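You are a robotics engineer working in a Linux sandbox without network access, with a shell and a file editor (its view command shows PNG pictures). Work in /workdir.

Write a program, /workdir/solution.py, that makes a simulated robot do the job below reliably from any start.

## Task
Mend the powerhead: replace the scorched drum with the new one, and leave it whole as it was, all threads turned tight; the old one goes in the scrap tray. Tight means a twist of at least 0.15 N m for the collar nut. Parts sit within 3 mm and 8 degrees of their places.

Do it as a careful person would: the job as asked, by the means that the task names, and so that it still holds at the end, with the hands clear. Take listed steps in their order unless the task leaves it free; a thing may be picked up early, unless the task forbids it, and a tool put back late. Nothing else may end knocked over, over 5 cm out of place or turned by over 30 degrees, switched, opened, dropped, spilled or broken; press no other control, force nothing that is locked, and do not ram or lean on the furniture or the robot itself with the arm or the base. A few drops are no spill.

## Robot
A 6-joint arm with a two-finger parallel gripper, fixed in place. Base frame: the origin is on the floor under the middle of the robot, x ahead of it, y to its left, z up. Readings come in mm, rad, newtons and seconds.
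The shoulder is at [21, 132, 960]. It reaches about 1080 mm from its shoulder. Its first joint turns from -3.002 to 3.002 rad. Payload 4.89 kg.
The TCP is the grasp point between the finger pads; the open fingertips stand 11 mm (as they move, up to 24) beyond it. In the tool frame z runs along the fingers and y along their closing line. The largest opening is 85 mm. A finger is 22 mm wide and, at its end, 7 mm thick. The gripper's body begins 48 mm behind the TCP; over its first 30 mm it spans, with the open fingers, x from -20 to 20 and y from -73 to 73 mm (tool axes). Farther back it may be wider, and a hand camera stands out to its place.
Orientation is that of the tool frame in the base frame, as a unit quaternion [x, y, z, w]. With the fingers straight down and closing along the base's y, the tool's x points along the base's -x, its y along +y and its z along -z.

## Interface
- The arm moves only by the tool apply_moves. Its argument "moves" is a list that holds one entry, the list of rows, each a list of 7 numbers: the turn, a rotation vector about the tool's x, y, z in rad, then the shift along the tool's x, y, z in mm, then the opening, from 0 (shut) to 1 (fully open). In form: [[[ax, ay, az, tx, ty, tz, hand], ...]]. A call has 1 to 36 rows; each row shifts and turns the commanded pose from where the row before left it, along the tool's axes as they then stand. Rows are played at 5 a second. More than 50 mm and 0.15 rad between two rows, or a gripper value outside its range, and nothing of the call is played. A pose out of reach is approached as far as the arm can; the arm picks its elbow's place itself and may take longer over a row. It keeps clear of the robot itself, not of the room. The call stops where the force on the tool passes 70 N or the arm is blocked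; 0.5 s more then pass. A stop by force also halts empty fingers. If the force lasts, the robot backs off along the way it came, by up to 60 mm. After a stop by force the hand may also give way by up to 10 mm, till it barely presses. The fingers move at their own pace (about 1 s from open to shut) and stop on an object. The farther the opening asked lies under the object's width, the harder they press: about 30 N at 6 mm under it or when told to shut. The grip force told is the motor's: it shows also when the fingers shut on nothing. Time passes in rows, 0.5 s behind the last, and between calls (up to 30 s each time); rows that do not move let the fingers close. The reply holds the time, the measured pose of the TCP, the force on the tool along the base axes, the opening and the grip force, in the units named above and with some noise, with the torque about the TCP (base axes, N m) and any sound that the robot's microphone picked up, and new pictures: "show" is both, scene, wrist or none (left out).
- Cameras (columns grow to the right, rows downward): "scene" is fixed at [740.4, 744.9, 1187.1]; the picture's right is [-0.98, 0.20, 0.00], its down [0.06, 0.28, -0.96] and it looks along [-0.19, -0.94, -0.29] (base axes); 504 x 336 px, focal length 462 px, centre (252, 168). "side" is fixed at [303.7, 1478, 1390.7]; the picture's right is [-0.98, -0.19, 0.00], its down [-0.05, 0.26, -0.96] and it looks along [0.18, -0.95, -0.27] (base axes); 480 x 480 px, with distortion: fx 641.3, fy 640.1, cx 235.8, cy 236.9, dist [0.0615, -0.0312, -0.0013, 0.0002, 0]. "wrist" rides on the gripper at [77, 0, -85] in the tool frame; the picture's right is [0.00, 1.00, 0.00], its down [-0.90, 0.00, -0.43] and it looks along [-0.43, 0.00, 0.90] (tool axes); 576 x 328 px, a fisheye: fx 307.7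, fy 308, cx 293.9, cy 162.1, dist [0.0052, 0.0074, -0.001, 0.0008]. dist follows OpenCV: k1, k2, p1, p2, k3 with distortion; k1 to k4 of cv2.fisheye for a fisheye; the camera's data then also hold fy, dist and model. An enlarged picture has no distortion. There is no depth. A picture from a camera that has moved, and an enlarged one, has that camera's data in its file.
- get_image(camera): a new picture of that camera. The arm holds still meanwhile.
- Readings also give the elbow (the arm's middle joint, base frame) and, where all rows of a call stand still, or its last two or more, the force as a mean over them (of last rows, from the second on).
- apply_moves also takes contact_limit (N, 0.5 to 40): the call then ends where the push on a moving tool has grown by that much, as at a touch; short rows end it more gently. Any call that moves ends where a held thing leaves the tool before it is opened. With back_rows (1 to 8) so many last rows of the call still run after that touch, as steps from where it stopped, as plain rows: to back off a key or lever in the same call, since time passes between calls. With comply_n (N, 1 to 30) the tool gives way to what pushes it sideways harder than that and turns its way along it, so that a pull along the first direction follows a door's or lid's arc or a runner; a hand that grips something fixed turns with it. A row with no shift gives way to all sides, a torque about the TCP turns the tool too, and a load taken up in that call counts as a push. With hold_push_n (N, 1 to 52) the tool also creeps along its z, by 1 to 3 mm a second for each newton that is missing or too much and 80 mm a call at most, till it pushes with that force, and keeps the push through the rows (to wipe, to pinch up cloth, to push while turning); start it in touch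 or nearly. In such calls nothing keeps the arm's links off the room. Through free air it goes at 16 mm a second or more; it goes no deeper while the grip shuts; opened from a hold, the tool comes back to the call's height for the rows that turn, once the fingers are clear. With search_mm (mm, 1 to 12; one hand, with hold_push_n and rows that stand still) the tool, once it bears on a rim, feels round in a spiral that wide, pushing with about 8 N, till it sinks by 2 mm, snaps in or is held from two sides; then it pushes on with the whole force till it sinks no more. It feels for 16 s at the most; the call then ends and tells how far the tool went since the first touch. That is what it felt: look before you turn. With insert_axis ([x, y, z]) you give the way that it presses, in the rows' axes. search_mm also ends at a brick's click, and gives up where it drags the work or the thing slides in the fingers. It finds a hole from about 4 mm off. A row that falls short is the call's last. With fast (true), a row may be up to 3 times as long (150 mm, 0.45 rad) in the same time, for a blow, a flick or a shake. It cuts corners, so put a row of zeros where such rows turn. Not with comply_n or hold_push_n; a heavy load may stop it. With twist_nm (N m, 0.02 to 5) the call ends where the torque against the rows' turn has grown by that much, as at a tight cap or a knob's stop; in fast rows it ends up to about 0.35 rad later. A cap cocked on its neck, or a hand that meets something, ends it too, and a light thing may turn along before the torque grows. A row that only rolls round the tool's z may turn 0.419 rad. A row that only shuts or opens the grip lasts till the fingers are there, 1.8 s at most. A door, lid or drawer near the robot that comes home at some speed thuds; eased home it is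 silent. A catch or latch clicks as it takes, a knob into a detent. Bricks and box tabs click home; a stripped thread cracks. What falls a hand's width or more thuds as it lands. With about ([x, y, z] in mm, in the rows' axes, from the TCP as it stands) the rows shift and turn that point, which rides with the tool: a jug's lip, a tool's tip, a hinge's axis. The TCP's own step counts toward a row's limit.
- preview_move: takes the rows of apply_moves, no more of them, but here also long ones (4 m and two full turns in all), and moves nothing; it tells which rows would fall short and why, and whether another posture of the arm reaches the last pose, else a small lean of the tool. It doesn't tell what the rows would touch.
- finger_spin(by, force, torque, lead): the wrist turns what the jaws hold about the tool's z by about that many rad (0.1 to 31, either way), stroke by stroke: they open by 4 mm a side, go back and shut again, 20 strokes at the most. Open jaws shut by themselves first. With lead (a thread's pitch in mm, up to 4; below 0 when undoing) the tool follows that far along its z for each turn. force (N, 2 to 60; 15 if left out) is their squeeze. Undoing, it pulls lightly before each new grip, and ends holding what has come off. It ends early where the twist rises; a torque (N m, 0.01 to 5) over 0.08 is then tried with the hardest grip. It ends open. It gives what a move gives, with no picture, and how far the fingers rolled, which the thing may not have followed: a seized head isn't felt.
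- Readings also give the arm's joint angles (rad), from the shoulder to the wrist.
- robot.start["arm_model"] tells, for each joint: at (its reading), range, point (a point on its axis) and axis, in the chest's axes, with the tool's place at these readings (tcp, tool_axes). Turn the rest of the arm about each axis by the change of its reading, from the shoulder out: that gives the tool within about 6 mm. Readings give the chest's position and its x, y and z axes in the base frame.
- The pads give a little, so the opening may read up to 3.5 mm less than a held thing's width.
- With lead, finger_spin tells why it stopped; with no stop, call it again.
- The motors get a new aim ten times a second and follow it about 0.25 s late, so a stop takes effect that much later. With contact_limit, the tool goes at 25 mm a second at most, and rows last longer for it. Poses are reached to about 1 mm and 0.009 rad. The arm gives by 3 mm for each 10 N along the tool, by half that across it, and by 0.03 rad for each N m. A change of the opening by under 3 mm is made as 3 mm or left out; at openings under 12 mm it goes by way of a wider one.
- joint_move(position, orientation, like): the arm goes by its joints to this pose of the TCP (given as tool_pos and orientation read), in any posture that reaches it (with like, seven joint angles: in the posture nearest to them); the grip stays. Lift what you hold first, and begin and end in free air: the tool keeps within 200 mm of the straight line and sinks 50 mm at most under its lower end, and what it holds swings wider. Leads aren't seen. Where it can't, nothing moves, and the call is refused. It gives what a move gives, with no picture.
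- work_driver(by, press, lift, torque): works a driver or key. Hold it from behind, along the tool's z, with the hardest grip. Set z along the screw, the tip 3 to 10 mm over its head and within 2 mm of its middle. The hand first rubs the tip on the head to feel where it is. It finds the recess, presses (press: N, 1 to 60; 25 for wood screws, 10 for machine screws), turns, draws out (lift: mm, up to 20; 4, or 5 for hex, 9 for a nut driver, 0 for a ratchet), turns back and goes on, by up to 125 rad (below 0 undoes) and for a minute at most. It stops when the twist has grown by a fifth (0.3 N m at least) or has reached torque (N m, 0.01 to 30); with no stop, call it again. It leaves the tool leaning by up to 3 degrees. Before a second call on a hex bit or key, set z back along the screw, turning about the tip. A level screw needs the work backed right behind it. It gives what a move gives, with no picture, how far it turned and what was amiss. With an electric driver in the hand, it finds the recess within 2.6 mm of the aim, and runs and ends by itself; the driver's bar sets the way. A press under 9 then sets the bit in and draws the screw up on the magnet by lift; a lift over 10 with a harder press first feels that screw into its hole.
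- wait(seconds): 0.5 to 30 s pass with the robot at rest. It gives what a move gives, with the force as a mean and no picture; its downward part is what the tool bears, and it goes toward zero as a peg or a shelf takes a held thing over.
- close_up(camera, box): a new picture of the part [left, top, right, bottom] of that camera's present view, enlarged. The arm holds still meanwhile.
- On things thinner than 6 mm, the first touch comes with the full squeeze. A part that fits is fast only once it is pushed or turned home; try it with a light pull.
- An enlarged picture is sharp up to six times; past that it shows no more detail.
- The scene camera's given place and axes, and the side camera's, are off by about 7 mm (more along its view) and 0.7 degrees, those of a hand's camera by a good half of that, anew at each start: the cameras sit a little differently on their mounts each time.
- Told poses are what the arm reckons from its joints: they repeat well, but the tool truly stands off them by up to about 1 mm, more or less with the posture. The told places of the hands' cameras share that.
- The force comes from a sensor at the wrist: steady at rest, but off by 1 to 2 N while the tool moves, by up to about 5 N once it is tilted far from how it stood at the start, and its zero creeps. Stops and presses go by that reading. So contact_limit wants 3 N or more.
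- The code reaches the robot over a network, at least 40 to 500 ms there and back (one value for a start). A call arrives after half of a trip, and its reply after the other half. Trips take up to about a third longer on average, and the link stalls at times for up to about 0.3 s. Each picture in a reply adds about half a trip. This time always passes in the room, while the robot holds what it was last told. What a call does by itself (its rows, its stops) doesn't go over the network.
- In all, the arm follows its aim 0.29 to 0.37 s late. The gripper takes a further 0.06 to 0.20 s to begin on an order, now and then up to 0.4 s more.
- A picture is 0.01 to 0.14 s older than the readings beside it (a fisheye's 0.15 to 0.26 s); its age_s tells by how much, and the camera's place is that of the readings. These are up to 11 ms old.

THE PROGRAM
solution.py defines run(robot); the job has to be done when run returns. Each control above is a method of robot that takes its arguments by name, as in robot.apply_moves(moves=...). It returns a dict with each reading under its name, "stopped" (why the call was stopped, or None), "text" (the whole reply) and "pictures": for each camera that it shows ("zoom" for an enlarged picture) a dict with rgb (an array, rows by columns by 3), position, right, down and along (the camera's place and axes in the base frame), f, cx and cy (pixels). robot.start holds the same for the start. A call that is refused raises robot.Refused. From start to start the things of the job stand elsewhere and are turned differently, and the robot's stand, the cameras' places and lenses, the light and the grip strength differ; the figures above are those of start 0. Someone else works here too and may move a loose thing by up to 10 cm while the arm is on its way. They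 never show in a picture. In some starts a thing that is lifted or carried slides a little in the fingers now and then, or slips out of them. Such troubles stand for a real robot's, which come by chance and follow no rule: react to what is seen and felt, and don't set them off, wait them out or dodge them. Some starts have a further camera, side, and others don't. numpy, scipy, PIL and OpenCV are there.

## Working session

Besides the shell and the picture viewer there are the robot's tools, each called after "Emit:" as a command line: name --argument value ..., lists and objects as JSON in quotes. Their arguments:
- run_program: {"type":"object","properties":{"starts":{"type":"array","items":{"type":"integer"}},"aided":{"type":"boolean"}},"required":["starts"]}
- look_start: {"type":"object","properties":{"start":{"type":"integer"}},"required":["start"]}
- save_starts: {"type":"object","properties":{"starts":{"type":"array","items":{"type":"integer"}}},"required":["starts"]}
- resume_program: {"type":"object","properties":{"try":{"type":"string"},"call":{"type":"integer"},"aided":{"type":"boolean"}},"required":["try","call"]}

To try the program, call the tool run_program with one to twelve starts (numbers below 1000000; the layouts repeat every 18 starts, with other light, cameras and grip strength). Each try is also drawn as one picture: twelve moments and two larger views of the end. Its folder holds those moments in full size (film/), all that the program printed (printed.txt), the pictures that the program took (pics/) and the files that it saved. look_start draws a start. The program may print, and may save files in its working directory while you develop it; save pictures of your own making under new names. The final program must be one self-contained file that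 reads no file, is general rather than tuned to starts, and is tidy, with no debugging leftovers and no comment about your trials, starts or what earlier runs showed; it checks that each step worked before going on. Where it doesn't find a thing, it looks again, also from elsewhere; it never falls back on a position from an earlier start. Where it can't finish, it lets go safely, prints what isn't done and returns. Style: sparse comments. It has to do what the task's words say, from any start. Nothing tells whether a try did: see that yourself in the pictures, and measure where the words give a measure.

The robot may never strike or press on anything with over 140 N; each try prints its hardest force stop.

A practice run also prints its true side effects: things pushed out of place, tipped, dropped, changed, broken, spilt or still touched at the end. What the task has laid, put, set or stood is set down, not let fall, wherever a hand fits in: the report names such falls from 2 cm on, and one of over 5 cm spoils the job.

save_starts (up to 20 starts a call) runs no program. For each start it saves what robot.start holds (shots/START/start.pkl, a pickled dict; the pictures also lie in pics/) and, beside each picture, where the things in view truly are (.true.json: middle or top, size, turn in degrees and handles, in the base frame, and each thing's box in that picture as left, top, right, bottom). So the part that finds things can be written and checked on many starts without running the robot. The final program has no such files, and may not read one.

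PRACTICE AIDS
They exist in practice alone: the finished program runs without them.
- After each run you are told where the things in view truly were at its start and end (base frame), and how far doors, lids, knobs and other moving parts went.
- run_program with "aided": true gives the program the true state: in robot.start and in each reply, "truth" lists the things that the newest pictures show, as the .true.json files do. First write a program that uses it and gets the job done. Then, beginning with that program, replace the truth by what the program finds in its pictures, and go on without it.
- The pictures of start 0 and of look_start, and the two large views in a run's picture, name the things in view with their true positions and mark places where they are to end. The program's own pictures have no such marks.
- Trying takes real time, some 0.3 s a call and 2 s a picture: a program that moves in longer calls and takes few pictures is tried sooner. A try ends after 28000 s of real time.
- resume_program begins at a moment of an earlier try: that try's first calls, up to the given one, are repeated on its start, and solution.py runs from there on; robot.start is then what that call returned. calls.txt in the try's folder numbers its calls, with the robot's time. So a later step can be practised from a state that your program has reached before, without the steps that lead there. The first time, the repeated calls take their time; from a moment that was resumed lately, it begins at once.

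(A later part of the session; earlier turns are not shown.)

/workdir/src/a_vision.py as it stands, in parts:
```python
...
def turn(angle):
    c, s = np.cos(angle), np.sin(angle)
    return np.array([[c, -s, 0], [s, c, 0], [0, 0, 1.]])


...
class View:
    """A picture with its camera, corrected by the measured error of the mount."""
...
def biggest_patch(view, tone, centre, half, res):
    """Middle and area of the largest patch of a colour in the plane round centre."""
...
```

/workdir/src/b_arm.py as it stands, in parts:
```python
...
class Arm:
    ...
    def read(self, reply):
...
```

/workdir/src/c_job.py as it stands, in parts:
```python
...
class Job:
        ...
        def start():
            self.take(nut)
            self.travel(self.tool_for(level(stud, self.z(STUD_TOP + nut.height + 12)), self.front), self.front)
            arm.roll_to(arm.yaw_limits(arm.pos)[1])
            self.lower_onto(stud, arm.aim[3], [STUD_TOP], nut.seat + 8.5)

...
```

```bash
cd /workdir && cat src/b_arm.py && cat src/dbg.py && cat build.py
```

```text
# ---------------------------------------------------------------- moving

FULL_OPEN = 85.
NO_LEAN = np.zeros(3)


def tool_axes(yaw, lean=NO_LEAN):
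    """Fingers down and the camera's side towards yaw, then tipped by the rotation vector lean."""
    return Rot.from_rotvec(lean).as_matrix() @ turn(yaw) @ np.diag([1., -1., -1.])


def tip_length(opening):
    return float(np.interp(opening, [0, 20, 30, 40, 55, 70, 85], [23.8, 24.1, 23.5, 22.4, 19.8, 16, 11]))


class Arm:
    """A pose is seven numbers: the TCP, the yaw (not wrapped) and the lean."""

    def __init__(self, robot):
        self.robot = robot
        self.read(robot.start)
        self.aim = self.pose.copy()
        self.opening = FULL_OPEN
        self.mount = np.zeros(6)
        self.lens = robot.start['pictures']['wrist']
        self.lens_pos = (self.lens['position'] - self.pos) @ self.axes
        self.lens_axes = View(self.lens).axes @ self.axes

        model = robot.start['arm_model']
        points, side = np.array(model['point']), np.array(model['axis'][1])
        radial = np.cross(side, UP)
        self.shoulder = points[0] + robot.start['chest position']
        self.offset = (model['tcp'] - points[0]) @ side
        self.span = sum(np.linalg.norm(np.cross(points[k + 1] - points[k], side)) for k in (2, 3)) - 12
        self.hand_length = np.linalg.norm(np.cross(model['tcp'] - points[5], radial))
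        self.wrist_length = (points[6] - points[5]) @ radial
        self.roll_range = min(model['range'][6][1], -model['range'][6][0]) - 0.22

    def read(self, reply):
        self.pos = np.array(reply['tool_pos'], float)
        self.axes = Rot.from_quat(reply['orientation']).as_matrix()
        self.force = np.array(reply.get('mean force', reply['ft_force']), float)
        self.torque = np.array(reply['torque'], float)
        self.width = reply['gripper_width']
        self.stopped = reply['stopped'] or ''
        hinge = np.cross(-UP, self.axes[:, 2])
        lean = hinge * np.arctan2(np.linalg.norm(hinge), -self.axes[2, 2]) / max(np.linalg.norm(hinge), 1e-9)
        x = Rot.from_rotvec(-lean).apply(self.axes[:, 0])
        joints = reply['joint angles']
        self.yaw = nearest(np.arctan2(x[1], x[0]), np.pi + joints[0] - joints[6])
        self.pose = np.array([*self.pos, self.yaw, *lean])
        self.reply = reply  #DBG

    def bearing(self, pos):
        away = pos - self.shoulder
        return np.arctan2(away[1], away[0]) - np.arcsin(self.offset / np.hypot(away[0], away[1]))

    def yaw_limits(self, pos):
        middle = np.pi + self.bearing(pos)
        return middle - self.roll_range, middle + self.roll_range

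    def reaches(self, pos, lean=NO_LEAN):
        fingers = Rot.from_rotvec(lean).apply(-UP)
        wrist = pos - self.hand_length * fingers
        radial = turn(self.bearing(wrist))[:, 0]
        link = np.cross(np.cross(fingers, radial), fingers)
        away = wrist - self.wrist_length * link / np.linalg.norm(link) - self.shoulder
        return np.hypot(away @ radial, away[2]) < self.span

    def play(self, rows, **options):
        rows = [[float(x) for x in row[:6]] + [float(row[6]) / FULL_OPEN] for row in rows]
        for k in range(0, len(rows), 36):
            self.read(self.robot.apply_moves(moves=[rows[k:k + 36]], **options))
            trace(self, len(rows), options)  #DBG
            if self.stopped:
                break
        if self.stopped or np.linalg.norm(self.pos - self.aim[:3]) > 8:
            self.aim = self.pose.copy()
        if 'left the tool' in self.stopped:
            raise Slipped('a part slipped out of the fingers')

    def still(self, count=1):
        return [[0] * 6 + [self.opening]] * count

    def move(self, pos=None, yaw=None, lean=None, step=45., touch=None, rest=1):
        """Go straight to a pose. With touch, stop at that force and tell whether it did."""
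        start = self.aim.copy()
        if touch is None:
            start += 0.4 * (self.pose - start)
        goal = self.aim.copy()
        for value, part in ((pos, slice(0, 3)), (yaw, 3), (lean, slice(4, 7))):
            if value is not None:
                goal[part] = value
        way = goal - start
        count = int(np.ceil(max(np.linalg.norm(way[:3]) / step, np.linalg.norm(way[3:]) / 0.135, 1)))
        frames = [tool_axes(p[3], p[4:]) for p in np.linspace(start, goal, count + 1)]
        rows = [[*Rot.from_matrix(a.T @ b).as_rotvec(), *(way[:3] @ a / count), self.opening]
                for a, b in zip(frames, frames[1:])]
        self.aim = goal
        if touch:
            self.play(rows, contact_limit=float(touch))
            return bool(self.stopped)
        self.play(rows + self.still(rest))
        if self.stopped:
            raise Trouble(f'the arm was stopped on its way ({self.stopped})')
        return False

    def shift(self, by, **options):
        return self.move(self.aim[:3] + by, **options)

    def settle(self, pos=None, within=0.35):
        """Correct the aim until the readings agree with it."""
        if pos is not None:
            self.aim[:3] = pos
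        for attempt in range(7):
            miss = self.aim[:3] - self.pos
            twist = Rot.from_matrix(self.axes.T @ tool_axes(self.aim[3], self.aim[4:])).as_rotvec()
            if max(np.hypot(*miss[:2]), abs(miss[2]) / 1.5, np.abs(twist).max() * 45) < within + 0.03 * attempt:
                return
            gain = 0.9 if np.linalg.norm(miss) > 1.2 else 0.6
            self.play([[*(0.5 * twist), *(gain * miss @ self.axes), self.opening]])

    def roll_rows(self, angle, rise=0., step=0.41):
        count = int(np.ceil(abs(angle) / step))
        self.aim[2:4] += rise, angle
        return [[0, 0, -angle / count, 0, 0, -rise / count, self.opening] for _ in range(count)]

    def roll_to(self, yaw):
        self.play(self.roll_rows(yaw - self.aim[3]) + self.still())

    def fingers(self, opening):
        self.opening = float(np.clip(opening, 0, FULL_OPEN))
        self.play(self.still(2))

    def picture(self):
        return View(self.robot.get_image(camera='wrist')['pictures']['wrist'], self.mount)

    def close_up(self, point, radius):
        right, down, along = self.lens_axes @ self.axes.T
        eye = View({**self.lens, 'position': self.pos + self.axes @ self.lens_pos,
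                    'right': right, 'down': down, 'along': along}, self.mount)
        size = np.array(self.lens['rgb'].shape[1::-1])
        half = max(radius * self.lens['f'] / np.linalg.norm(point - eye.pos), 45)
        middle = np.clip(eye.pixel(point), 12, size - 12)
        sides = np.minimum(half, np.minimum(middle, size - middle))
        box = [int(x) for x in (*(middle - sides), *(middle + sides))]
        reply = self.robot.close_up(camera='wrist', box=box)
        note_truth(reply)  #DBG
        return View(reply['pictures']['zoom'], self.mount)

import pickle, sys  #DBG
DBG = dict(frame=None, n=0, shots=0, truth=None)  #DBG
np.set_printoptions(suppress=True, precision=2, linewidth=200)  #DBG
def note(*a):  #DBG
    with open('log.txt', 'a') as f: print(*a, file=f)  #DBG
def loc(p):  #DBG
    F = DBG['frame']  #DBG
    return np.round(p if F is None else np.append(F.local(p)[:2], p[2]), 2)  #DBG
def trace(arm, n, options):  #DBG
    r = arm.reply  #DBG
    extra = {k: v for k, v in r.items() if k not in ('time_s','tool_pos','orientation','ft_force','torque','gripper_width','grip_force','joint angles','elbow','chest position','chest axes','text','pictures','truth','stopped','arm_model','mean force') and not k.startswith(('joints allow','stopped in'))}  #DBG
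    fr = sys._getframe(2); names = []  #DBG
    while fr and len(names) < 3: names.append(fr.f_code.co_name); fr = fr.f_back  #DBG
    note(f"  [{r['time_s']:.1f}] {'<'.join(names)} n={n} {options or ''} p={loc(arm.pos)} aim={loc(arm.aim[:3])} yaw={np.degrees(arm.yaw):.1f} f={arm.force} tz={arm.torque[2]} w={arm.width} {arm.stopped[:60]} {extra or ''}")  #DBG
def note_truth(reply):  #DBG
    DBG['shots'] += 1  #DBG
    DBG['truth'] = reply.get('truth')  #DBG
def true(name):  #DBG
    return ' '.join(f"T{loc(np.array(t['centre']))} yaw{t['yaw']} tilt{t['tilt']} z{t['foot_top_z']}" for t in DBG['truth'] or [] if t['name'] == name and 'centre' in t)  #DBG
def show(tag, fit, name=''):  #DBG
    note(f"{tag} #{DBG['shots']}: {loc(fit.pos)} yaw={np.degrees(fit.yaw):.1f} s={fit.score:.2f} {true(name)}")  #DBG
import sys,re
dbg=len(sys.argv)<2 or sys.argv[1]!='final'
parts=['a_vision.py']+(['dbg.py'] if dbg else [])+['b_arm.py','c_job.py']+sys.argv[2:]
s=''.join(open('/workdir/src/'+p).read() for p in parts)
if not dbg: s=''.join(l for l in s.splitlines(True) if '#DBG' not in l)
open('/workdir/solution.py','w').write(s); compile(s,'s','exec'); print(len(s.splitlines()),'lines')
```

```bash
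cd /workdir && cat src/c_job.py
```

```text
# ---------------------------------------------------------------- the powerhead

# The powerhead's frame: u from the crankshaft towards the studs, v across, z above the bench.
STUDS = (77., 125.)
STUD_TOP = 144.
SHAFT_TOP = 126.3
BLOCK = (13.8, 0., 146.)
BOARD_TOP = 10.
TRAY_RIM, TRAY_FLOOR = 28., 4.
CLEAR = 160.
PITCH = 1.25
TIGHT = 0.3
BENCH_GUESS = 720.

LABEL = oblong(46, 12)
VENTS = join(*(oblong(2.65, 48, at=(7 * k, 0)) for k in (-1, 0, 1)))
NUT_FACE = join(hexagon(19), ring(8.6))
COVER_FACE = join(LABEL, VENTS + [-46.7, 0, -14, 0, 0])
COVER_WHOLE = join(COVER_FACE, oblong(194, 92, -14, at=(32.2, 0)))
SHAFT_END = join(ring(7.4), ring(10, -1.3))
TRAY = join(oblong(130, 110), oblong(124, 104))


@dataclass(eq=False)
class Part:
    name: str
    outline: np.ndarray
    radius: float
    height: float
    width: float            # between the fingers
    depth: float            # how far below its top the fingertips go
    seat: float             # height of its top when fitted
    period: float = 0.      # turn after which it looks the same; 0 if round
    pos: np.ndarray = None  # middle of its top, as last seen
    yaw: float = 0.


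def make_nut():
    return Part('collar nut', join(NUT_FACE, ring(24, -11.5, True)), 12, 13, 19, 10, 145, SIXTH)


def make_drum(name):
    return Part(name, join(hexagon(20.9), ring(16.9), ring(68, -10)[::3]), 34, 27.5, 21, 9.2, 114, SIXTH)


class Frame:
    def __init__(self, origin, yaw):
        self.origin, self.yaw = origin, yaw

    def at(self, u, v, z=0.):
        return self.origin + turn(self.yaw) @ [u, v, z]

    def local(self, point):
        return (point - self.origin) @ turn(self.yaw)


class Job:
    def __init__(self, robot):
        self.robot = robot
        self.arm = Arm(robot)
        self.frame = None
        self.nuts = [make_nut(), make_nut()]
        self.cover = Part('clutch cover', COVER_FACE, 55, 40, 26, 12, 146, 2 * np.pi)
        self.collar = Part('retaining collar', join(ring(18), ring(11), ring(18, -11, True)), 9, 11, 18, 6.2, 128)
        self.washer = Part('cup washer', join(ring(29.7), ring(27), ring(11, -4)), 15, 6, 30, 5.3, 121)
        self.sprocket = Part('rim sprocket', join(ring(36), hexagon(21.8)), 18, 9, 36, 8, 113, SIXTH)
        self.old_drum, self.new_drum = make_drum('scorched drum'), make_drum('new drum')
        self.held = None
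        self.grasp = None

    # ---- finding the powerhead

    def places_to_try(self):
        middle = level(self.arm.shoulder, BENCH_GUESS + 100)
        patches = [biggest_patch(View(pic), red, middle, 1100, 0.2) for pic in self.robot.start['pictures'].values()]
        places = [place for place, area in sorted(patches, key=lambda p: -p[1]) if area > 6000]
        return places + [middle + turn(a) @ [650, 0, 0] for a in (0, -0.7, 0.7, -1.4, 1.4, -2.1, 2.1)]

    def find_powerhead(self):
        arm = self.arm
        height = max(arm.pos[2], BENCH_GUESS + 340)
        for place in self.places_to_try():
            for _ in range(2):
                away = level(place - arm.shoulder, 0)
                distance = np.linalg.norm(away)
                stand = arm.shoulder + away * np.clip(distance - 40, 420, 780) / distance
                arm.move(level(stand, height), np.pi + np.arctan2(away[1], away[0]), rest=2)
                view = arm.picture()
                middle, area = biggest_patch(view, red, level(place, BENCH_GUESS + 132), 350, 0.5)
                if area < 8000:
                    break
                fit = best(match(view, COVER_WHOLE, along_sight(view, middle, BENCH_GUESS + BLOCK[2] + dz), 70, 0.6,
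                                 fan(0, np.pi, 0.05)) for dz in (-30, 0, 30))
                fit = best(match(view, COVER_WHOLE, along_sight(view, fit.pos, fit.pos[2] + dz), 4, 1.5,
                                 fan(fit.yaw, 0.04, 0.01)) for dz in range(-20, 21, 4))
                show('overview', fit)  #DBG
                if fit.score > 0.4:
                    yaw = nearest(fit.yaw, arm.yaw + np.pi / 2)
                    self.frame = Frame(fit.pos - turn(yaw) @ BLOCK, yaw)
                    return
                place = middle
        raise Trouble('the powerhead was not found')

    @property
    def front(self):
        """The tool's yaw with the camera on the side away from the leaflet."""
        return self.frame.yaw - np.pi / 2

    def feel_height(self):
        arm, block = self.arm, self.frame.at(*BLOCK)
        arm.opening = 17.
        arm.move(level(block, arm.pos[2]), self.front)
        arm.move(block + UP * 50)
        if not arm.move(block - UP * 5, step=4, touch=4):
            raise Trouble('the cover was not felt')
        arm.shift(UP * 3)
        arm.shift(-UP * 6, step=1, touch=3)
        self.frame.origin[2] = arm.pos[2] - tip_length(arm.width) - BLOCK[2]

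    def calibrate(self):
        """Find the error of the camera's mount, and the nuts, from views all round the cover."""
        arm, frame = self.arm, self.frame
        outlines = [LABEL, VENTS, NUT_FACE, NUT_FACE]
        marks = np.array([frame.at(*BLOCK), frame.at(-32.9, 0, 132)] + [frame.at(u, 0, 145) for u in STUDS])
        yaws = [frame.yaw] * 4
        pics = []
        arm.shift(UP * 26)
        arm.opening = FULL_OPEN
        for u, z, quarters, radius in ((0, 196, 0, 60), (45, 196, -1, 70), (45, 280, 0, 105), (45, 196, 1, 70), (100, 196, 0, 55)):
            arm.move(frame.at(u, 0, z), self.front + quarters * np.pi / 2, rest=2)
            pics.append(arm.close_up(frame.at(u, 0, 140), radius).pic)

        def sharpness(mount):
            view = View(pics[0], mount)
            return sum(match(view, outlines[k], marks[k], 14, 3, fan(frame.yaw, 0.02, 0.01)).score for k in (0, 1))

        mount = max((np.array([0, 0, d, 0, 0, 0.]) for d in range(-15, 16, 3)), key=sharpness)
        for span in (14, 3, 1.5):
            sightings = []
            for pic in pics:
                view = View(pic, mount)
                for k, outline in enumerate(outlines):
                    if view.shows(marks[k] + outline[:, :3] @ turn(frame.yaw).T):
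                        slack = SIXTH / 2 if k > 1 and span > 2 else 0.02
                        fit = measure(view, outline, marks[k], span, yaws[k], slack)
                        if fit.score > 0.45:
                            sightings.append((pic, k, view.pixel(fit.pos), fit))

            def misses(x):
                points = marks + np.column_stack([x[6:].reshape(-1, 2), np.zeros(4)])
                errors = [(View(pic, x[:6]).pixel(points[k]) - pixel) * np.linalg.norm(points[k] - pic['position'])
                          / pic['f'] / 0.1 for pic, k, pixel, _ in sightings]
                return np.concatenate([*errors, x[:3] / 4, x[3:6] / 0.008])

            if len(sightings) < 7 or len({k for _, k, _, _ in sightings}) < 4:
                raise Trouble('the cover and its nuts could not be made out')
            solved = least_squares(misses, np.append(mount, np.zeros(8)), loss='soft_l1', x_scale='jac')
            mount = solved.x[:6]
            marks[:, :2] += solved.x[6:].reshape(-1, 2)
            yaws = [best(s[3] for s in sightings if s[1] == k).yaw for k in range(4)]
            note('calib', mount[:3], np.degrees(mount[3:]), len(sightings), 'rms', np.sqrt(np.mean(solved.fun[:-6] ** 2)) * 0.1, np.array([s[3].score for s in sightings]))  #DBG
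        if np.median(np.abs(solved.fun)) > 2.5 or abs(apart(marks[2], marks[3]) - 48) > 1.5:
            raise Trouble('the views of the cover do not agree')
        arm.mount = mount
        line = marks[3] - marks[1]
        yaw = nearest(np.arctan2(line[1], line[0]), frame.yaw)
        self.frame = Frame(level(marks[2:].mean(0) - turn(yaw) @ [np.mean(STUDS), 0, 0], frame.origin[2]), yaw)
        DBG['frame'] = self.frame  #DBG
        note('frame', self.frame.origin, np.degrees(yaw), [loc(m) for m in marks])  #DBG
        pickle.dump((self.frame.origin, yaw, mount, marks), open('calib.pkl', 'wb'))  #DBG
        self.studs = marks[2:]
        self.shaft = self.frame.at(0, 0)
        for nut, place, nut_yaw in zip(self.nuts, self.studs, yaws[2:]):
            nut.pos, nut.yaw = place.copy(), nut_yaw
        self.cover.pos, self.cover.yaw = marks[0], yaw
        for part in (self.collar, self.washer, self.sprocket, self.old_drum):
            part.pos, part.yaw = self.frame.at(0, 0, part.seat), yaw

    # ---- handling parts

    def z(self, height):
        return self.frame.origin[2] + height

    def travel(self, pos, yaw=None, lean=NO_LEAN):
        """Up, over whatever is in the way, and down."""
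        arm = self.arm
        hang = 26 if self.held is None else self.grasp[2] + self.held.height + 2
        cruise = max(self.z(CLEAR + hang), pos[2])
        ends = np.array([self.frame.local(p)[0] for p in (arm.pos, pos)])
        if apart(arm.pos, pos) < 20:
            cruise = max(arm.aim[2], pos[2])
        elif ends.min() > 250 or ends.max() < -190:
            cruise = max(self.z(55 + hang), pos[2])
        if arm.aim[2] < cruise - 3:
            arm.move(level(arm.aim, cruise))
        if arm.aim[2] > pos[2] + 3 and apart(arm.pos, pos) > 20:
            arm.move(level(pos, cruise), yaw, lean, step=35 if self.held else 45)
        arm.move(pos, yaw, lean, step=35, rest=2)

    def grip_yaw(self, part):
        if part is self.cover:
            return nearest(part.yaw, self.frame.yaw)
        return nearest(part.yaw + np.pi / 2, self.front, part.period) if part.period else self.front

    def grip_point(self, part):
        ahead = turn(part.yaw) @ [14, 0, 0] if part is self.cover else 0
        return part.pos + ahead + UP * (tip_length(part.width) - part.depth)

    def see(self, part, place, span, slack=None):
        view = self.arm.close_up(place, part.radius + span + 6)
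        if slack is None:
            slack = min(part.period, SIXTH) / 2
        return measure(view, part.outline, place, span, part.yaw, slack)

    def spot(self, part):
        """Hover over the part and measure where it lies."""
        arm = self.arm
        for _ in range(3):
            arm.opening = part.width + 22
            self.travel(level(self.grip_point(part), part.pos[2] + 50), self.grip_yaw(part))
            fit = self.see(part, part.pos, 10)
            show('spot ' + part.name, fit, part.name)  #DBG
            if fit.score < 0.45:
                self.search(part)
                continue
            moved = apart(fit.pos, part.pos)
            part.pos, part.yaw = fit.pos, fit.yaw
            if moved < 6:
                return
        raise Trouble(f'the {part.name} was not found')

    def search(self, part):
        arm, frame = self.arm, self.frame
        arm.opening = FULL_OPEN
        u0 = frame.local(part.pos)[0]
        for du in (0, -150, 150):
            self.travel(frame.at(max(u0 + du, -230), 0, 230), self.front)
            view = arm.picture()
            yaws = fan(part.yaw, part.period / 2, 0.12)
            fit = best(match(view, part.outline, frame.at(max(u0 + du, -230), 0, floor + part.height), 130, 1.2, yaws) for floor in (0, BOARD_TOP))
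            show('search ' + part.name, fit)  #DBG
            if fit.score > 0.5:
                part.pos, part.yaw = fit.pos, fit.yaw
                return
        raise Trouble(f'the {part.name} was not found')

    def take(self, part):
        """Grip the part where it lies and note how it sits in the fingers."""
        arm = self.arm
        for _ in range(3):
            self.spot(part)
            target = self.grip_point(part)
            arm.opening = part.width + 12
            arm.move(level(target, part.pos[2] + 29), self.grip_yaw(part))
            if not arm.move(target + UP * 0.8, step=4, touch=5):
                arm.settle(target, 0.45)
                arm.fingers(0)
                if abs(arm.width - part.width) < 1.2:
                    fit = self.see(part, part.pos, 3, min(part.period, 0.1))
                    show('gripped ' + part.name, fit, part.name)  #DBG
                    if fit.score > 0.4:
                        part.pos, part.yaw = fit.pos, fit.yaw
                    self.hold(part)
                    return
                arm.fingers(part.width + 12)
            arm.shift(UP * 25)
        raise Trouble(f'the {part.name} could not be gripped')

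    def hold(self, part):
        self.held = part
        self.grasp = (part.pos - self.arm.pos) @ self.arm.axes
        self.grasp_yaw = part.yaw - self.arm.yaw
        note('hold', self.grasp, np.degrees(self.grasp_yaw))  #DBG

    def held_top(self):
        return self.arm.pos + self.arm.axes @ self.grasp

    def tool_for(self, top, yaw=None, lean=NO_LEAN):
        """Where the TCP must be for the held part's top to be at top."""
        return top - tool_axes(self.arm.aim[3] if yaw is None else yaw, lean) @ self.grasp

    def slid(self):
        """How far the held part has moved in the fingers; follows a slide along them."""
        arm, part = self.arm, self.held
        if abs(arm.width - part.width) > 2.5:
            raise Slipped(f'the {part.name} is not in the fingers')
        top, yaw = self.held_top(), arm.yaw + self.grasp_yaw
        view = arm.close_up(top, part.radius + 9)
        fit = measure(view, part.outline, top, 1.5, yaw)
        show(f'inhand {part.name} {apart(fit.pos, top):.2f}', fit, part.name)  #DBG
        if fit.score > 0.45 and apart(fit.pos, top) < 0.45:
            return 0.
        fit = best(match(view, part.outline, top - UP * d, 0.4, 5, (yaw,)) for d in np.arange(-1, part.depth + 1, 0.4))
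        show(f'SLID {part.name} {fit.pos[2] - top[2]:.2f}', fit, part.name)  #DBG
        if fit.score > 0.45:
            self.grasp = (fit.pos - arm.pos) @ arm.axes
        return float(np.linalg.norm(fit.pos - top)) if fit.score > 0.45 else np.inf

    def let_go(self):
        arm, part = self.arm, self.held
        part.pos, part.yaw = self.held_top(), arm.yaw + self.grasp_yaw
        arm.fingers(part.width + 12)
        self.held = None
        arm.shift(UP * 20)

    def lift_to(self, foot):
        """Draw the held part straight up until its foot is at that height."""
        rise = self.z(foot) + self.held.height - self.held_top()[2]
        if rise > 0 and self.arm.shift(UP * rise, step=5, touch=32 if self.held is self.collar else 12):
            raise Trouble(f'the {self.held.name} does not come off')

    def set_down(self, place, yaw, lean=NO_LEAN):
        arm, part = self.arm, self.held
        top = place + UP * part.height
        self.travel(self.tool_for(top + UP * 16, yaw, lean), yaw, lean)
        self.slid()  #DBG
        if not arm.move(self.tool_for(top - UP * 5, yaw, lean), step=2.5, touch=4):
            raise Trouble(f'there is nothing under the {part.name}')
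        note('set down', part.name, 'off by', self.held_top()[2] - top[2])  #DBG
        self.let_go()
        part.pos[2] = top[2]

    def again(self, part, step):
        """Do a step with the part, and start over from where the part lies if it slips."""
        for _ in range(5):
            try:
                return step()
            except Slipped:
                note('SLIPPED', part.name, loc(self.arm.pos))  #DBG
                self.held = None
                part.pos[:2] = self.arm.pos[:2]
                self.arm.picture()  #DBG
                self.robot.get_image(camera='scene')  #DBG
        raise Trouble(f'the {part.name} keeps slipping')

    # ---- taking apart

    def unscrew(self, nut):
        arm = self.arm
        self.take(nut)
        arm.play(arm.roll_rows(0.3, step=0.1))
        stroke = arm.yaw_limits(arm.pos)[1] - arm.aim[3]
        rows = []
        for count in range(14):
            rows += arm.roll_rows(stroke, stroke * PITCH / 2 / np.pi)
            arm.play(rows)
            if abs(arm.width - nut.width) > 1.5:
                raise Trouble('the fingers lost the nut')
            if count >= 6:
                if not arm.shift(UP * 4, step=1, touch=5) and arm.force[2] > -4:
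                    break
                arm.shift(-UP * 0.3)
            stroke, rows = 5 * SIXTH, self.regrip_rows(nut, -5 * SIXTH)
        else:
            raise Trouble('a collar nut does not come off')
        nut.pos = arm.pos + arm.axes @ self.grasp
        self.lift_to(STUD_TOP + 6)
        self.slid()
        arm.roll_to(self.front)

    def regrip_rows(self, nut, back):
        arm = self.arm
        arm.opening = nut.width + 9
        rows = arm.still() + arm.roll_rows(back) + arm.still()
        arm.opening = 0.
        return rows + arm.still()

    def take_off(self, part, place):
        first = [True]

        def step():
            if part in self.nuts and first.pop() if first else False:
                self.unscrew(part)
            else:
                self.take(part)
                if apart(part.pos, self.shaft) < 30 and part.pos[2] > self.z(90):
                    self.lift_to(STUD_TOP + 4 if part is self.cover else SHAFT_TOP + 4)
            self.set_down(place, self.frame.yaw if part is self.cover else self.front)

        self.again(part, step)

    def find_tray(self):
        arm, frame = self.arm, self.frame
        for u, v in ((-220, 30), (-220, -60), (-100, 0)):
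            self.travel(frame.at(u, v, 215), self.front)
            view = arm.picture()
            middle, area = biggest_patch(view, green, frame.at(-240, 60, TRAY_RIM), 190, 0.5)
            if area > 4000:
                fit = measure(view, TRAY, middle, 30, frame.yaw, np.pi / 2, 2)
                show(f'tray {area}', fit)  #DBG
                if fit.score > 0.3:
                    return fit
        raise Trouble('the scrap tray was not found')

    def scrap(self):
        arm, drum = self.arm, self.old_drum

        def step():
            self.take(drum)
            if apart(drum.pos, self.shaft) < 30:
                self.lift_to(SHAFT_TOP + 4)
            tray = self.find_tray()
            place = level(tray.pos, self.z(TRAY_FLOOR))
            outward = level(place - arm.shoulder, 0) / apart(place, arm.shoulder)
            high = self.tool_for(place + UP * (drum.height + 60), self.front)
            lean = NO_LEAN
            if not arm.reaches(high):
                place -= 8 * outward
                leans = [np.cross(outward, UP) * a for a in np.arange(0, 0.3, 0.03)]
                lean = next((x for x in leans if arm.reaches(high - 8 * outward, x)), leans[-1])
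            note('tray lean', lean)  #DBG
            self.travel(self.tool_for(place + UP * (drum.height + 60), self.front, lean), self.front, lean)
            self.set_down(place, self.front, lean)

        self.again(drum, step)

    # ---- putting together

    def measure_shaft(self):
        self.arm.opening = 50.
        self.travel(level(self.shaft, self.z(SHAFT_TOP + 45)), self.front)
        top = level(self.shaft, self.z(SHAFT_TOP))
        fit = measure(self.arm.close_up(top, 16), SHAFT_END, top, 3, res=9)
        show('shaft', fit)  #DBG
        if fit.score < 0.4:
            raise Trouble('the crankshaft was not made out')
        self.shaft = fit.pos

    def lower_onto(self, axis, yaw, gates, seat, push=6.):
        """Lower the held part along an axis, lining it up anew above each gate, until its top is at seat."""
        arm, part = self.arm, self.held

        def at(top):
            return self.tool_for(level(axis, self.z(top)))

        self.travel(self.tool_for(level(axis, self.z(gates[0] + part.height + 10)), yaw), yaw)
        self.slid()
        for gate in gates:
            if not arm.move(at(gate + part.height + 2), step=4, touch=6):
                arm.settle(at(gate + part.height + 2))
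        for attempt in range(4):
            arm.move(at(seat - 2 - push * 0.3), step=2, touch=push)
            short = self.held_top()[2] - self.z(seat)
            note('lowered', part.name, 'short', short, 'xy', loc(self.held_top()) - loc(axis), arm.force)  #DBG
            if short < 1:
                return True
            if attempt == 0:
                arm.shift(level(arm.force, 0) * 0.15)
            else:
                arm.play(arm.still(2), hold_push_n=max(push, 9.), search_mm=2.5)
                arm.aim = arm.pose.copy()
        return False

    def fit(self, part, axis, gates, push=6.):
        def step():
            self.take(part)
            yaw = self.front
            if part.period:
                yaw = nearest(self.frame.yaw - self.grasp_yaw, self.arm.yaw if part is self.cover else yaw, part.period)
            if not self.lower_onto(axis, yaw, gates, part.seat, push):
                raise Trouble(f'the {part.name} does not go home')
            self.let_go()
            part.pos = level(axis, self.z(part.seat))
            self.arm.shift(UP * 15, rest=2)
            fit = self.see(part, part.pos, 4)
            show('fitted ' + part.name, fit, part.name)  #DBG

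        self.again(part, step)

    def screw_on(self, nut, stud):
        arm = self.arm

        def start():
            self.take(nut)
            self.travel(self.tool_for(level(stud, self.z(STUD_TOP + nut.height + 12)), self.front), self.front)
            arm.roll_to(arm.yaw_limits(arm.pos)[1])
            self.lower_onto(stud, arm.aim[3], [STUD_TOP], nut.seat + 8.5)

        self.again(nut, start)
        arm.shift(-UP * 0.8)
        rows = []
        for count in range(6):
            rows += arm.roll_rows(-5 * SIXTH, -PITCH * 5 / 6)
            arm.play(rows)
            view = arm.close_up(self.held_top(), 20)  #DBG
            show('screw', best(match(view, NUT_FACE, level(stud, self.z(145 + d)), 0.3, 5, (arm.yaw + np.pi / 2,)) for d in np.arange(-1, 10, 0.2)), nut.name)  #DBG
            rows = self.regrip_rows(nut, 5 * SIXTH)
        for count in range(3):
            arm.play(rows)
            for k in range(20):
                arm.play(arm.roll_rows(-SIXTH / 4, -PITCH / 24))
                if arm.torque[2] > TIGHT:
                    break
            if arm.torque[2] > TIGHT:
                break
            rows = self.regrip_rows(nut, 5 * SIXTH)
        self.let_go()
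        arm.roll_to(self.front)
        nut.pos = level(stud, self.z(nut.seat))
        show('tight', self.see(nut, nut.pos, 3), nut.name)  #DBG

    def mend(self):
        self.find_powerhead()
        self.feel_height()
        self.calibrate()
        at = self.frame.at
        self.take_off(self.nuts[1], at(335, -40, BOARD_TOP))
        self.take_off(self.nuts[0], at(335, 12, BOARD_TOP))
        self.take_off(self.cover, at(528, 30))
        self.take_off(self.collar, at(405, -20))
        self.take_off(self.washer, at(405, 45))
        self.take_off(self.sprocket, at(280, 8, BOARD_TOP))
        self.scrap()
        self.new_drum.pos = at(-230, 0, self.new_drum.height)
        self.measure_shaft()
        self.search(self.new_drum)
        self.fit(self.new_drum, self.shaft, [SHAFT_TOP - 8])
        self.fit(self.sprocket, self.shaft, [SHAFT_TOP, 114])
        self.fit(self.washer, self.shaft, [SHAFT_TOP])
        self.fit(self.collar, self.shaft, [SHAFT_TOP], 25.)
        self.fit(self.cover, self.frame.at(*BLOCK), [STUD_TOP])
        self.screw_on(self.nuts[0], self.studs[0])
        self.screw_on(self.nuts[1], self.studs[1])
        self.arm.move(self.frame.at(50, -40, 300))


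def run(robot):
    job = Job(robot)
    try:
        job.mend()
        print('Done.')
    except (Trouble, robot.Refused) as trouble:
        print('Not done:', trouble)
        job.arm.picture()  #DBG
        robot.get_image(camera='scene')  #DBG
```

```bash
cd /workdir && python3 - <<'E'
import re
p='src/c_job.py'
s=open(p).read()
old=s[s.index("        patches = [biggest_patch(View(pic), red, middle, 1100, 0.2)"):s.index("        return places + [middle + turn(a)")]
new="""        pics = self.robot.start['pictures']
        patches = [biggest_patch(View(pics[name]), red, middle, 1100, 0.2) for name in ('scene', 'wrist', 'side') if name in pics]
        places = [place for place, area in patches if area > 6000]
"""
s=s.replace(old,new)
open(p,'w').write(s)
E
python3 build.py; nproc
```

```text
920 lines
2
```

Emit:
run_program --starts '[0,1,2,3,4,5,6,7,8,9,10,11]' --aided true

```text
start 0: the program ran to its end; ended at 730 s after 427 calls; force stops 0; side effects: none; picture: runs/011_start0/film.png
truly, at the start (base frame, mm): new drum middle [746.0, -3.0, 734.0], turned 161.0 degrees; clutch cover middle [586.0, -241.0, 846.0], turned -135.0 degrees; collar nut middle [564.0, -263.0, 859.0], turned -135.0 degrees; collar nut middle [530.0, -297.0, 859.0], turned -135.0 degrees; scorched drum middle [619.0, -209.0, 821.0], turned -135.0 degrees; scrap tray top [841.0, -113.0, 724.0], turned -135.0 degrees
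truly, at the end (base frame, mm): new drum middle [619.0, -208.0, 821.0], turned 165.0 degrees; clutch cover middle [587.0, -242.0, 846.0], turned -135.0 degrees; collar nut middle [564.0, -263.0, 859.0], turned -55.0 degrees; collar nut middle [530.0, -297.0, 859.0], turned -60.0 degrees; scorched drum middle [841.0, -113.0, 738.0], turned -135.0 degrees; scrap tray top [841.0, -113.0, 724.0], turned -135.0 degrees; clutch leaflet middle [730.0, -444.0, 853.0], turned -129.0 degrees; clutch parts board middle [410.0, -396.0, 729.0], turned -135.0 degrees; scrap tray middle [841.0, -113.0, 734.0], turned -135.0 degrees
Done.

start 1: the program ran to its end; ended at 861 s after 443 calls; force stops 0; side effects: none; picture: runs/011_start1/film.png
truly, at the start (base frame, mm): new drum middle [741.0, -234.0, 734.0], turned 43.0 degrees; clutch cover middle [586.0, -453.0, 846.0], turned -135.0 degrees; collar nut middle [564.0, -475.0, 859.0], turned -135.0 degrees; collar nut middle [531.0, -509.0, 859.0], turned -135.0 degrees; scorched drum middle [619.0, -420.0, 821.0], turned -135.0 degrees; scrap tray top [842.0, -325.0, 724.0], turned -135.0 degrees; clutch parts board middle [410.0, -608.0, 729.0], turned -135.0 degrees
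truly, at the end (base frame, mm): new drum middle [619.0, -420.0, 821.0], turned 45.0 degrees; clutch cover middle [587.0, -454.0, 846.0], turned -135.0 degrees; collar nut middle [564.0, -475.0, 859.0], turned -69.0 degrees; collar nut middle [531.0, -509.0, 859.0], turned -73.0 degrees; scorched drum middle [842.0, -324.0, 738.0], turned -135.0 degrees; scrap tray top [842.0, -325.0, 724.0], turned -135.0 degrees; clutch parts board middle [410.0, -608.0, 729.0], turned -135.0 degrees; clutch leaflet middle [834.0, -604.0, 853.0], turned -136.0 degrees; scrap tray middle [842.0, -325.0, 734.0], turned -135.0 degrees
Done.

start 2: the program ran to its end; ended at 548 s after 294 calls; force stops 0; side effects: none; picture: runs/011_start2/film.png
truly, at the start (base frame, mm): new drum middle [843.0, -69.0, 734.0], turned 47.0 degrees; clutch cover middle [657.0, -312.0, 846.0], turned -135.0 degrees; collar nut middle [635.0, -334.0, 859.0], turned -135.0 degrees; collar nut middle [601.0, -368.0, 859.0], turned -135.0 degrees; scorched drum middle [689.0, -279.0, 821.0], turned -135.0 degrees; scrap tray top [912.0, -184.0, 724.0], turned -135.0 degrees
truly, at the end (base frame, mm): new drum middle [689.0, -280.0, 821.0], turned 46.0 degrees; rim sprocket middle [690.0, -280.0, 829.0], turned -135.0 degrees; cup washer middle [690.0, -279.0, 838.0], turned -136.0 degrees; clutch cover middle [313.0, -695.0, 740.0], turned -135.0 degrees; retaining collar middle [387.0, -552.0, 725.0], turned -112.0 degrees; collar nut middle [458.0, -524.0, 736.0], turned 165.0 degrees; collar nut middle [421.0, -486.0, 736.0], turned 165.0 degrees; scorched drum middle [911.0, -183.0, 738.0], turned -135.0 degrees; scrap tray top [912.0, -184.0, 724.0], turned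 -135.0 degrees; clutch parts board middle [481.0, -467.0, 729.0], turned -135.0 degrees; clutch leaflet middle [775.0, -502.0, 853.0], turned -143.0 degrees
Not done: the retaining collar could not be gripped

start 3: the program ran to its end; ended at 137 s after 65 calls; force stops 0; side effects: none; picture: runs/011_start3/film.png
truly, at the start (base frame, mm): new drum middle [699.0, -153.0, 734.0], turned 22.0 degrees; rim sprocket middle [619.0, -350.0, 829.0], turned -135.0 degrees; clutch cover middle [586.0, -382.0, 846.0], turned -135.0 degrees; collar nut middle [564.0, -404.0, 859.0], turned -135.0 degrees; collar nut middle [531.0, -438.0, 859.0], turned -135.0 degrees; scorched drum middle [619.0, -350.0, 821.0], turned -135.0 degrees; scrap tray top [834.0, -217.0, 724.0], turned -52.0 degrees
truly, at the end (base frame, mm): new drum middle [699.0, -153.0, 734.0], turned 22.0 degrees; rim sprocket middle [619.0, -350.0, 829.0], turned -135.0 degrees; clutch cover middle [586.0, -382.0, 846.0], turned -135.0 degrees; collar nut middle [564.0, -404.0, 859.0], turned -135.0 degrees; collar nut middle [381.0, -514.0, 739.0], turned -100.0 degrees; scorched drum middle [619.0, -350.0, 821.0], turned -135.0 degrees; scrap tray top [834.0, -217.0, 724.0], turned -52.0 degrees; clutch parts board middle [410.0, -537.0, 729.0], turned -135.0 degrees; clutch leaflet middle [723.0, -516.0, 853.0], turned -134.0 degrees
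Not done: the collar nut was not found

start 4: the program ran to its end; ended at 830 s after 434 calls; force stops 0; side effects: none; picture: runs/011_start4/film.png
truly, at the start (base frame, mm): new drum middle [890.0, -171.0, 734.0], turned -103.0 degrees; clutch cover middle [692.0, -418.0, 846.0], turned -135.0 degrees; collar nut middle [670.0, -440.0, 859.0], turned -135.0 degrees; collar nut middle [636.0, -474.0, 859.0], turned -135.0 degrees; scorched drum middle [725.0, -385.0, 821.0], turned -135.0 degrees; scrap tray top [948.0, -290.0, 724.0], turned -135.0 degrees
truly, at the end (base frame, mm): new drum middle [725.0, -385.0, 821.0], turned -73.0 degrees; clutch cover middle [692.0, -418.0, 846.0], turned -135.0 degrees; collar nut middle [670.0, -440.0, 859.0], turned -48.0 degrees; collar nut middle [636.0, -474.0, 859.0], turned -64.0 degrees; scorched drum middle [940.0, -286.0, 738.0], turned -135.0 degrees; scrap tray top [948.0, -290.0, 724.0], turned -135.0 degrees; clutch leaflet middle [804.0, -625.0, 853.0], turned -139.0 degrees; clutch parts board middle [516.0, -573.0, 729.0], turned -135.0 degrees; scrap tray middle [948.0, -290.0, 734.0], turned -135.0 degrees
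Done.

start 5: the program ran to its end; ended at 413 s after 187 calls; force stops 0; side effects: scorched drum was dropped, not set down; picture: runs/011_start5/film.png
truly, at the start (base frame, mm): new drum middle [793.0, -188.0, 734.0], turned 53.0 degrees; rim sprocket middle [583.0, -456.0, 829.0], turned -135.0 degrees; clutch cover middle [551.0, -489.0, 846.0], turned -135.0 degrees; collar nut middle [529.0, -511.0, 859.0], turned -135.0 degrees; collar nut middle [495.0, -544.0, 859.0], turned -135.0 degrees; scorched drum middle [583.0, -456.0, 821.0], turned -135.0 degrees; scrap tray top [806.0, -361.0, 724.0], turned -135.0 degrees; clutch parts board middle [375.0, -643.0, 729.0], turned -135.0 degrees
truly, at the end (base frame, mm): new drum middle [793.0, -188.0, 734.0], turned 53.0 degrees; rim sprocket middle [391.0, -660.0, 734.0], turned -131.0 degrees; cup washer middle [329.0, -774.0, 723.0], turned -134.0 degrees; clutch cover middle [208.0, -874.0, 740.0], turned -135.0 degrees; retaining collar middle [283.0, -727.0, 725.0], turned -135.0 degrees; collar nut middle [355.0, -702.0, 736.0], turned 165.0 degrees; collar nut middle [318.0, -665.0, 736.0], turned 165.0 degrees; scorched drum middle [846.0, -426.0, 740.0], turned 90.0 degrees; scrap tray top [805.0, -359.0, 724.0], turned -135.0 degrees; clutch leaflet middle [815.0, -631.0, 853.0], turned -136.0 degrees; scrap tray middle [805.0, -359.0, 734.0], turned -135.0 degrees; clutch parts board middle [375.0, -643.0, 729.0], turned -135.0 degrees
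Not done: the scorched drum was not found

start 6: the program ran to its end; ended at 379 s after 191 calls; force stops 0; side effects: none; picture: runs/011_start6/film.png
truly, at the start (base frame, mm): new drum middle [878.0, -103.0, 734.0], turned 48.0 degrees; rim sprocket middle [689.0, -350.0, 829.0], turned -135.0 degrees; clutch cover middle [657.0, -383.0, 846.0], turned -135.0 degrees; collar nut middle [635.0, -404.0, 859.0], turned -135.0 degrees; collar nut middle [601.0, -438.0, 859.0], turned -135.0 degrees; scorched drum middle [689.0, -350.0, 821.0], turned -135.0 degrees; scrap tray top [912.0, -255.0, 724.0], turned -135.0 degrees
truly, at the end (base frame, mm): new drum middle [878.0, -103.0, 734.0], turned 48.0 degrees; rim sprocket middle [497.0, -553.0, 734.0], turned -139.0 degrees; cup washer middle [434.0, -667.0, 723.0], turned -135.0 degrees; clutch cover middle [313.0, -765.0, 740.0], turned -135.0 degrees; retaining collar middle [388.0, -621.0, 725.0], turned -135.0 degrees; collar nut middle [461.0, -595.0, 736.0], turned 164.0 degrees; collar nut middle [423.0, -558.0, 736.0], turned 165.0 degrees; scorched drum middle [912.0, -253.0, 738.0], turned -135.0 degrees; scrap tray top [912.0, -255.0, 724.0], turned -135.0 degrees; scrap tray middle [912.0, -255.0, 734.0], turned -135.0 degrees; clutch leaflet middle [734.0, -583.0, 853.0], turned -139.0 degrees; clutch parts board middle [481.0, -537.0, 729.0], turned -135.0 degrees
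Not done: the new drum was not found

start 7: the program ran to its end; ended at 416 s after 193 calls; force stops 0; side effects: none; picture: runs/011_start7/film.png
truly, at the start (base frame, mm): new drum middle [720.0, -212.0, 734.0], turned 108.0 degrees; clutch cover middle [586.0, -453.0, 846.0], turned -135.0 degrees; collar nut middle [564.0, -475.0, 859.0], turned -135.0 degrees; collar nut middle [531.0, -509.0, 859.0], turned -135.0 degrees; scorched drum middle [619.0, -420.0, 821.0], turned -135.0 degrees; scrap tray top [842.0, -325.0, 724.0], turned -135.0 degrees
truly, at the end (base frame, mm): new drum middle [720.0, -212.0, 734.0], turned 108.0 degrees; rim sprocket middle [426.0, -624.0, 734.0], turned -135.0 degrees; cup washer middle [365.0, -740.0, 723.0], turned -135.0 degrees; clutch cover middle [244.0, -838.0, 740.0], turned -135.0 degrees; retaining collar middle [317.0, -692.0, 725.0], turned -135.0 degrees; collar nut middle [389.0, -666.0, 736.0], turned 165.0 degrees; collar nut middle [353.0, -629.0, 736.0], turned 165.0 degrees; scorched drum middle [840.0, -325.0, 738.0], turned -135.0 degrees; scrap tray top [842.0, -325.0, 724.0], turned -135.0 degrees; scrap tray middle [842.0, -325.0, 734.0], turned -135.0 degrees; clutch leaflet middle [725.0, -677.0, 853.0], turned -140.0 degrees; clutch parts board middle [410.0, -608.0, 729.0], turned -135.0 degrees
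Not done: the new drum was not found

start 8: the program ran to its end; ended at 912 s after 447 calls; force stops 0; side effects: none; picture: runs/011_start8/film.png
truly, at the start (base frame, mm): new drum middle [715.0, -111.0, 734.0], turned 159.0 degrees; rim sprocket middle [619.0, -279.0, 829.0], turned -135.0 degrees; clutch cover middle [586.0, -312.0, 846.0], turned -135.0 degrees; collar nut middle [564.0, -334.0, 859.0], turned -135.0 degrees; collar nut middle [530.0, -368.0, 859.0], turned -135.0 degrees; scorched drum middle [619.0, -279.0, 821.0], turned -135.0 degrees; scrap tray top [841.0, -184.0, 724.0], turned -135.0 degrees
truly, at the end (base frame, mm): new drum middle [619.0, -280.0, 821.0], turned 166.0 degrees; rim sprocket middle [619.0, -280.0, 829.0], turned -135.0 degrees; clutch cover middle [586.0, -313.0, 846.0], turned -135.0 degrees; collar nut middle [564.0, -334.0, 859.0], turned -48.0 degrees; collar nut middle [530.0, -368.0, 859.0], turned -63.0 degrees; scorched drum middle [841.0, -184.0, 738.0], turned -135.0 degrees; scrap tray top [841.0, -184.0, 724.0], turned -135.0 degrees; clutch leaflet middle [713.0, -486.0, 853.0], turned -136.0 degrees; clutch parts board middle [410.0, -467.0, 729.0], turned -135.0 degrees; scrap tray middle [841.0, -184.0, 734.0], turned -135.0 degrees
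Done.

start 9: the program ran to its end; ended at 556 s after 299 calls; force stops 0; side effects: clutch side cover is still touched; picture: runs/011_start9/film.png
truly, at the start (base frame, mm): new drum middle [860.0, -193.0, 734.0], turned 83.0 degrees; clutch cover middle [657.0, -453.0, 846.0], turned -135.0 degrees; collar nut middle [635.0, -475.0, 859.0], turned -135.0 degrees; collar nut middle [601.0, -509.0, 859.0], turned -135.0 degrees; scorched drum middle [689.0, -421.0, 821.0], turned -135.0 degrees; scrap tray top [912.0, -325.0, 724.0], turned -135.0 degrees
truly, at the end (base frame, mm): new drum middle [689.0, -421.0, 821.0], turned 104.0 degrees; clutch cover middle [655.0, -452.0, 846.0], turned -133.0 degrees; collar nut middle [461.0, -665.0, 736.0], turned 164.0 degrees; collar nut middle [425.0, -630.0, 736.0], turned 165.0 degrees; scorched drum middle [902.0, -323.0, 738.0], turned -135.0 degrees; scrap tray top [912.0, -325.0, 724.0], turned -135.0 degrees; clutch leaflet middle [912.0, -600.0, 853.0], turned -139.0 degrees; clutch parts board middle [481.0, -608.0, 729.0], turned -135.0 degrees; scrap tray middle [912.0, -325.0, 734.0], turned -135.0 degrees
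Not done: the clutch cover does not go home

start 10: the program ran to its end; ended at 797 s after 428 calls; force stops 0; side effects: none; picture: runs/011_start10/film.png
truly, at the start (base frame, mm): new drum middle [715.0, -130.0, 734.0], turned -179.0 degrees; clutch cover middle [586.0, -312.0, 846.0], turned -135.0 degrees; collar nut middle [564.0, -334.0, 859.0], turned -135.0 degrees; collar nut middle [530.0, -367.0, 859.0], turned -135.0 degrees; scorched drum middle [619.0, -279.0, 821.0], turned -135.0 degrees; scrap tray top [842.0, -184.0, 724.0], turned -135.0 degrees; clutch parts board middle [410.0, -467.0, 729.0], turned -135.0 degrees
truly, at the end (base frame, mm): new drum middle [618.0, -279.0, 821.0], turned 165.0 degrees; clutch cover middle [587.0, -312.0, 846.0], turned -135.0 degrees; collar nut middle [564.0, -334.0, 859.0], turned -47.0 degrees; collar nut middle [530.0, -367.0, 859.0], turned -80.0 degrees; scorched drum middle [841.0, -182.0, 738.0], turned -135.0 degrees; scrap tray top [842.0, -184.0, 724.0], turned -135.0 degrees; clutch leaflet middle [720.0, -516.0, 853.0], turned -146.0 degrees; clutch parts board middle [410.0, -467.0, 729.0], turned -135.0 degrees; scrap tray middle [842.0, -184.0, 734.0], turned -135.0 degrees
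Done.

start 11: the program ran to its end; ended at 749 s after 432 calls; force stops 0; side effects: none; picture: runs/011_start11/film.png
truly, at the start (base frame, mm): new drum middle [855.0, -196.0, 734.0], turned 97.0 degrees; clutch cover middle [657.0, -453.0, 846.0], turned -135.0 degrees; collar nut middle [635.0, -475.0, 859.0], turned -135.0 degrees; collar nut middle [601.0, -509.0, 859.0], turned -135.0 degrees; scorched drum middle [689.0, -421.0, 821.0], turned -135.0 degrees; scrap tray top [912.0, -325.0, 724.0], turned -135.0 degrees
truly, at the end (base frame, mm): new drum middle [690.0, -421.0, 821.0], turned 105.0 degrees; clutch cover middle [656.0, -454.0, 846.0], turned -134.0 degrees; collar nut middle [635.0, -475.0, 859.0], turned -64.0 degrees; collar nut middle [601.0, -509.0, 859.0], turned -68.0 degrees; scorched drum middle [904.0, -322.0, 738.0], turned -135.0 degrees; scrap tray top [912.0, -325.0, 724.0], turned -135.0 degrees; clutch leaflet middle [806.0, -669.0, 853.0], turned -125.0 degrees; clutch parts board middle [481.0, -608.0, 729.0], turned -135.0 degrees; scrap tray middle [912.0, -325.0, 734.0], turned -135.0 degrees
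Done.
```

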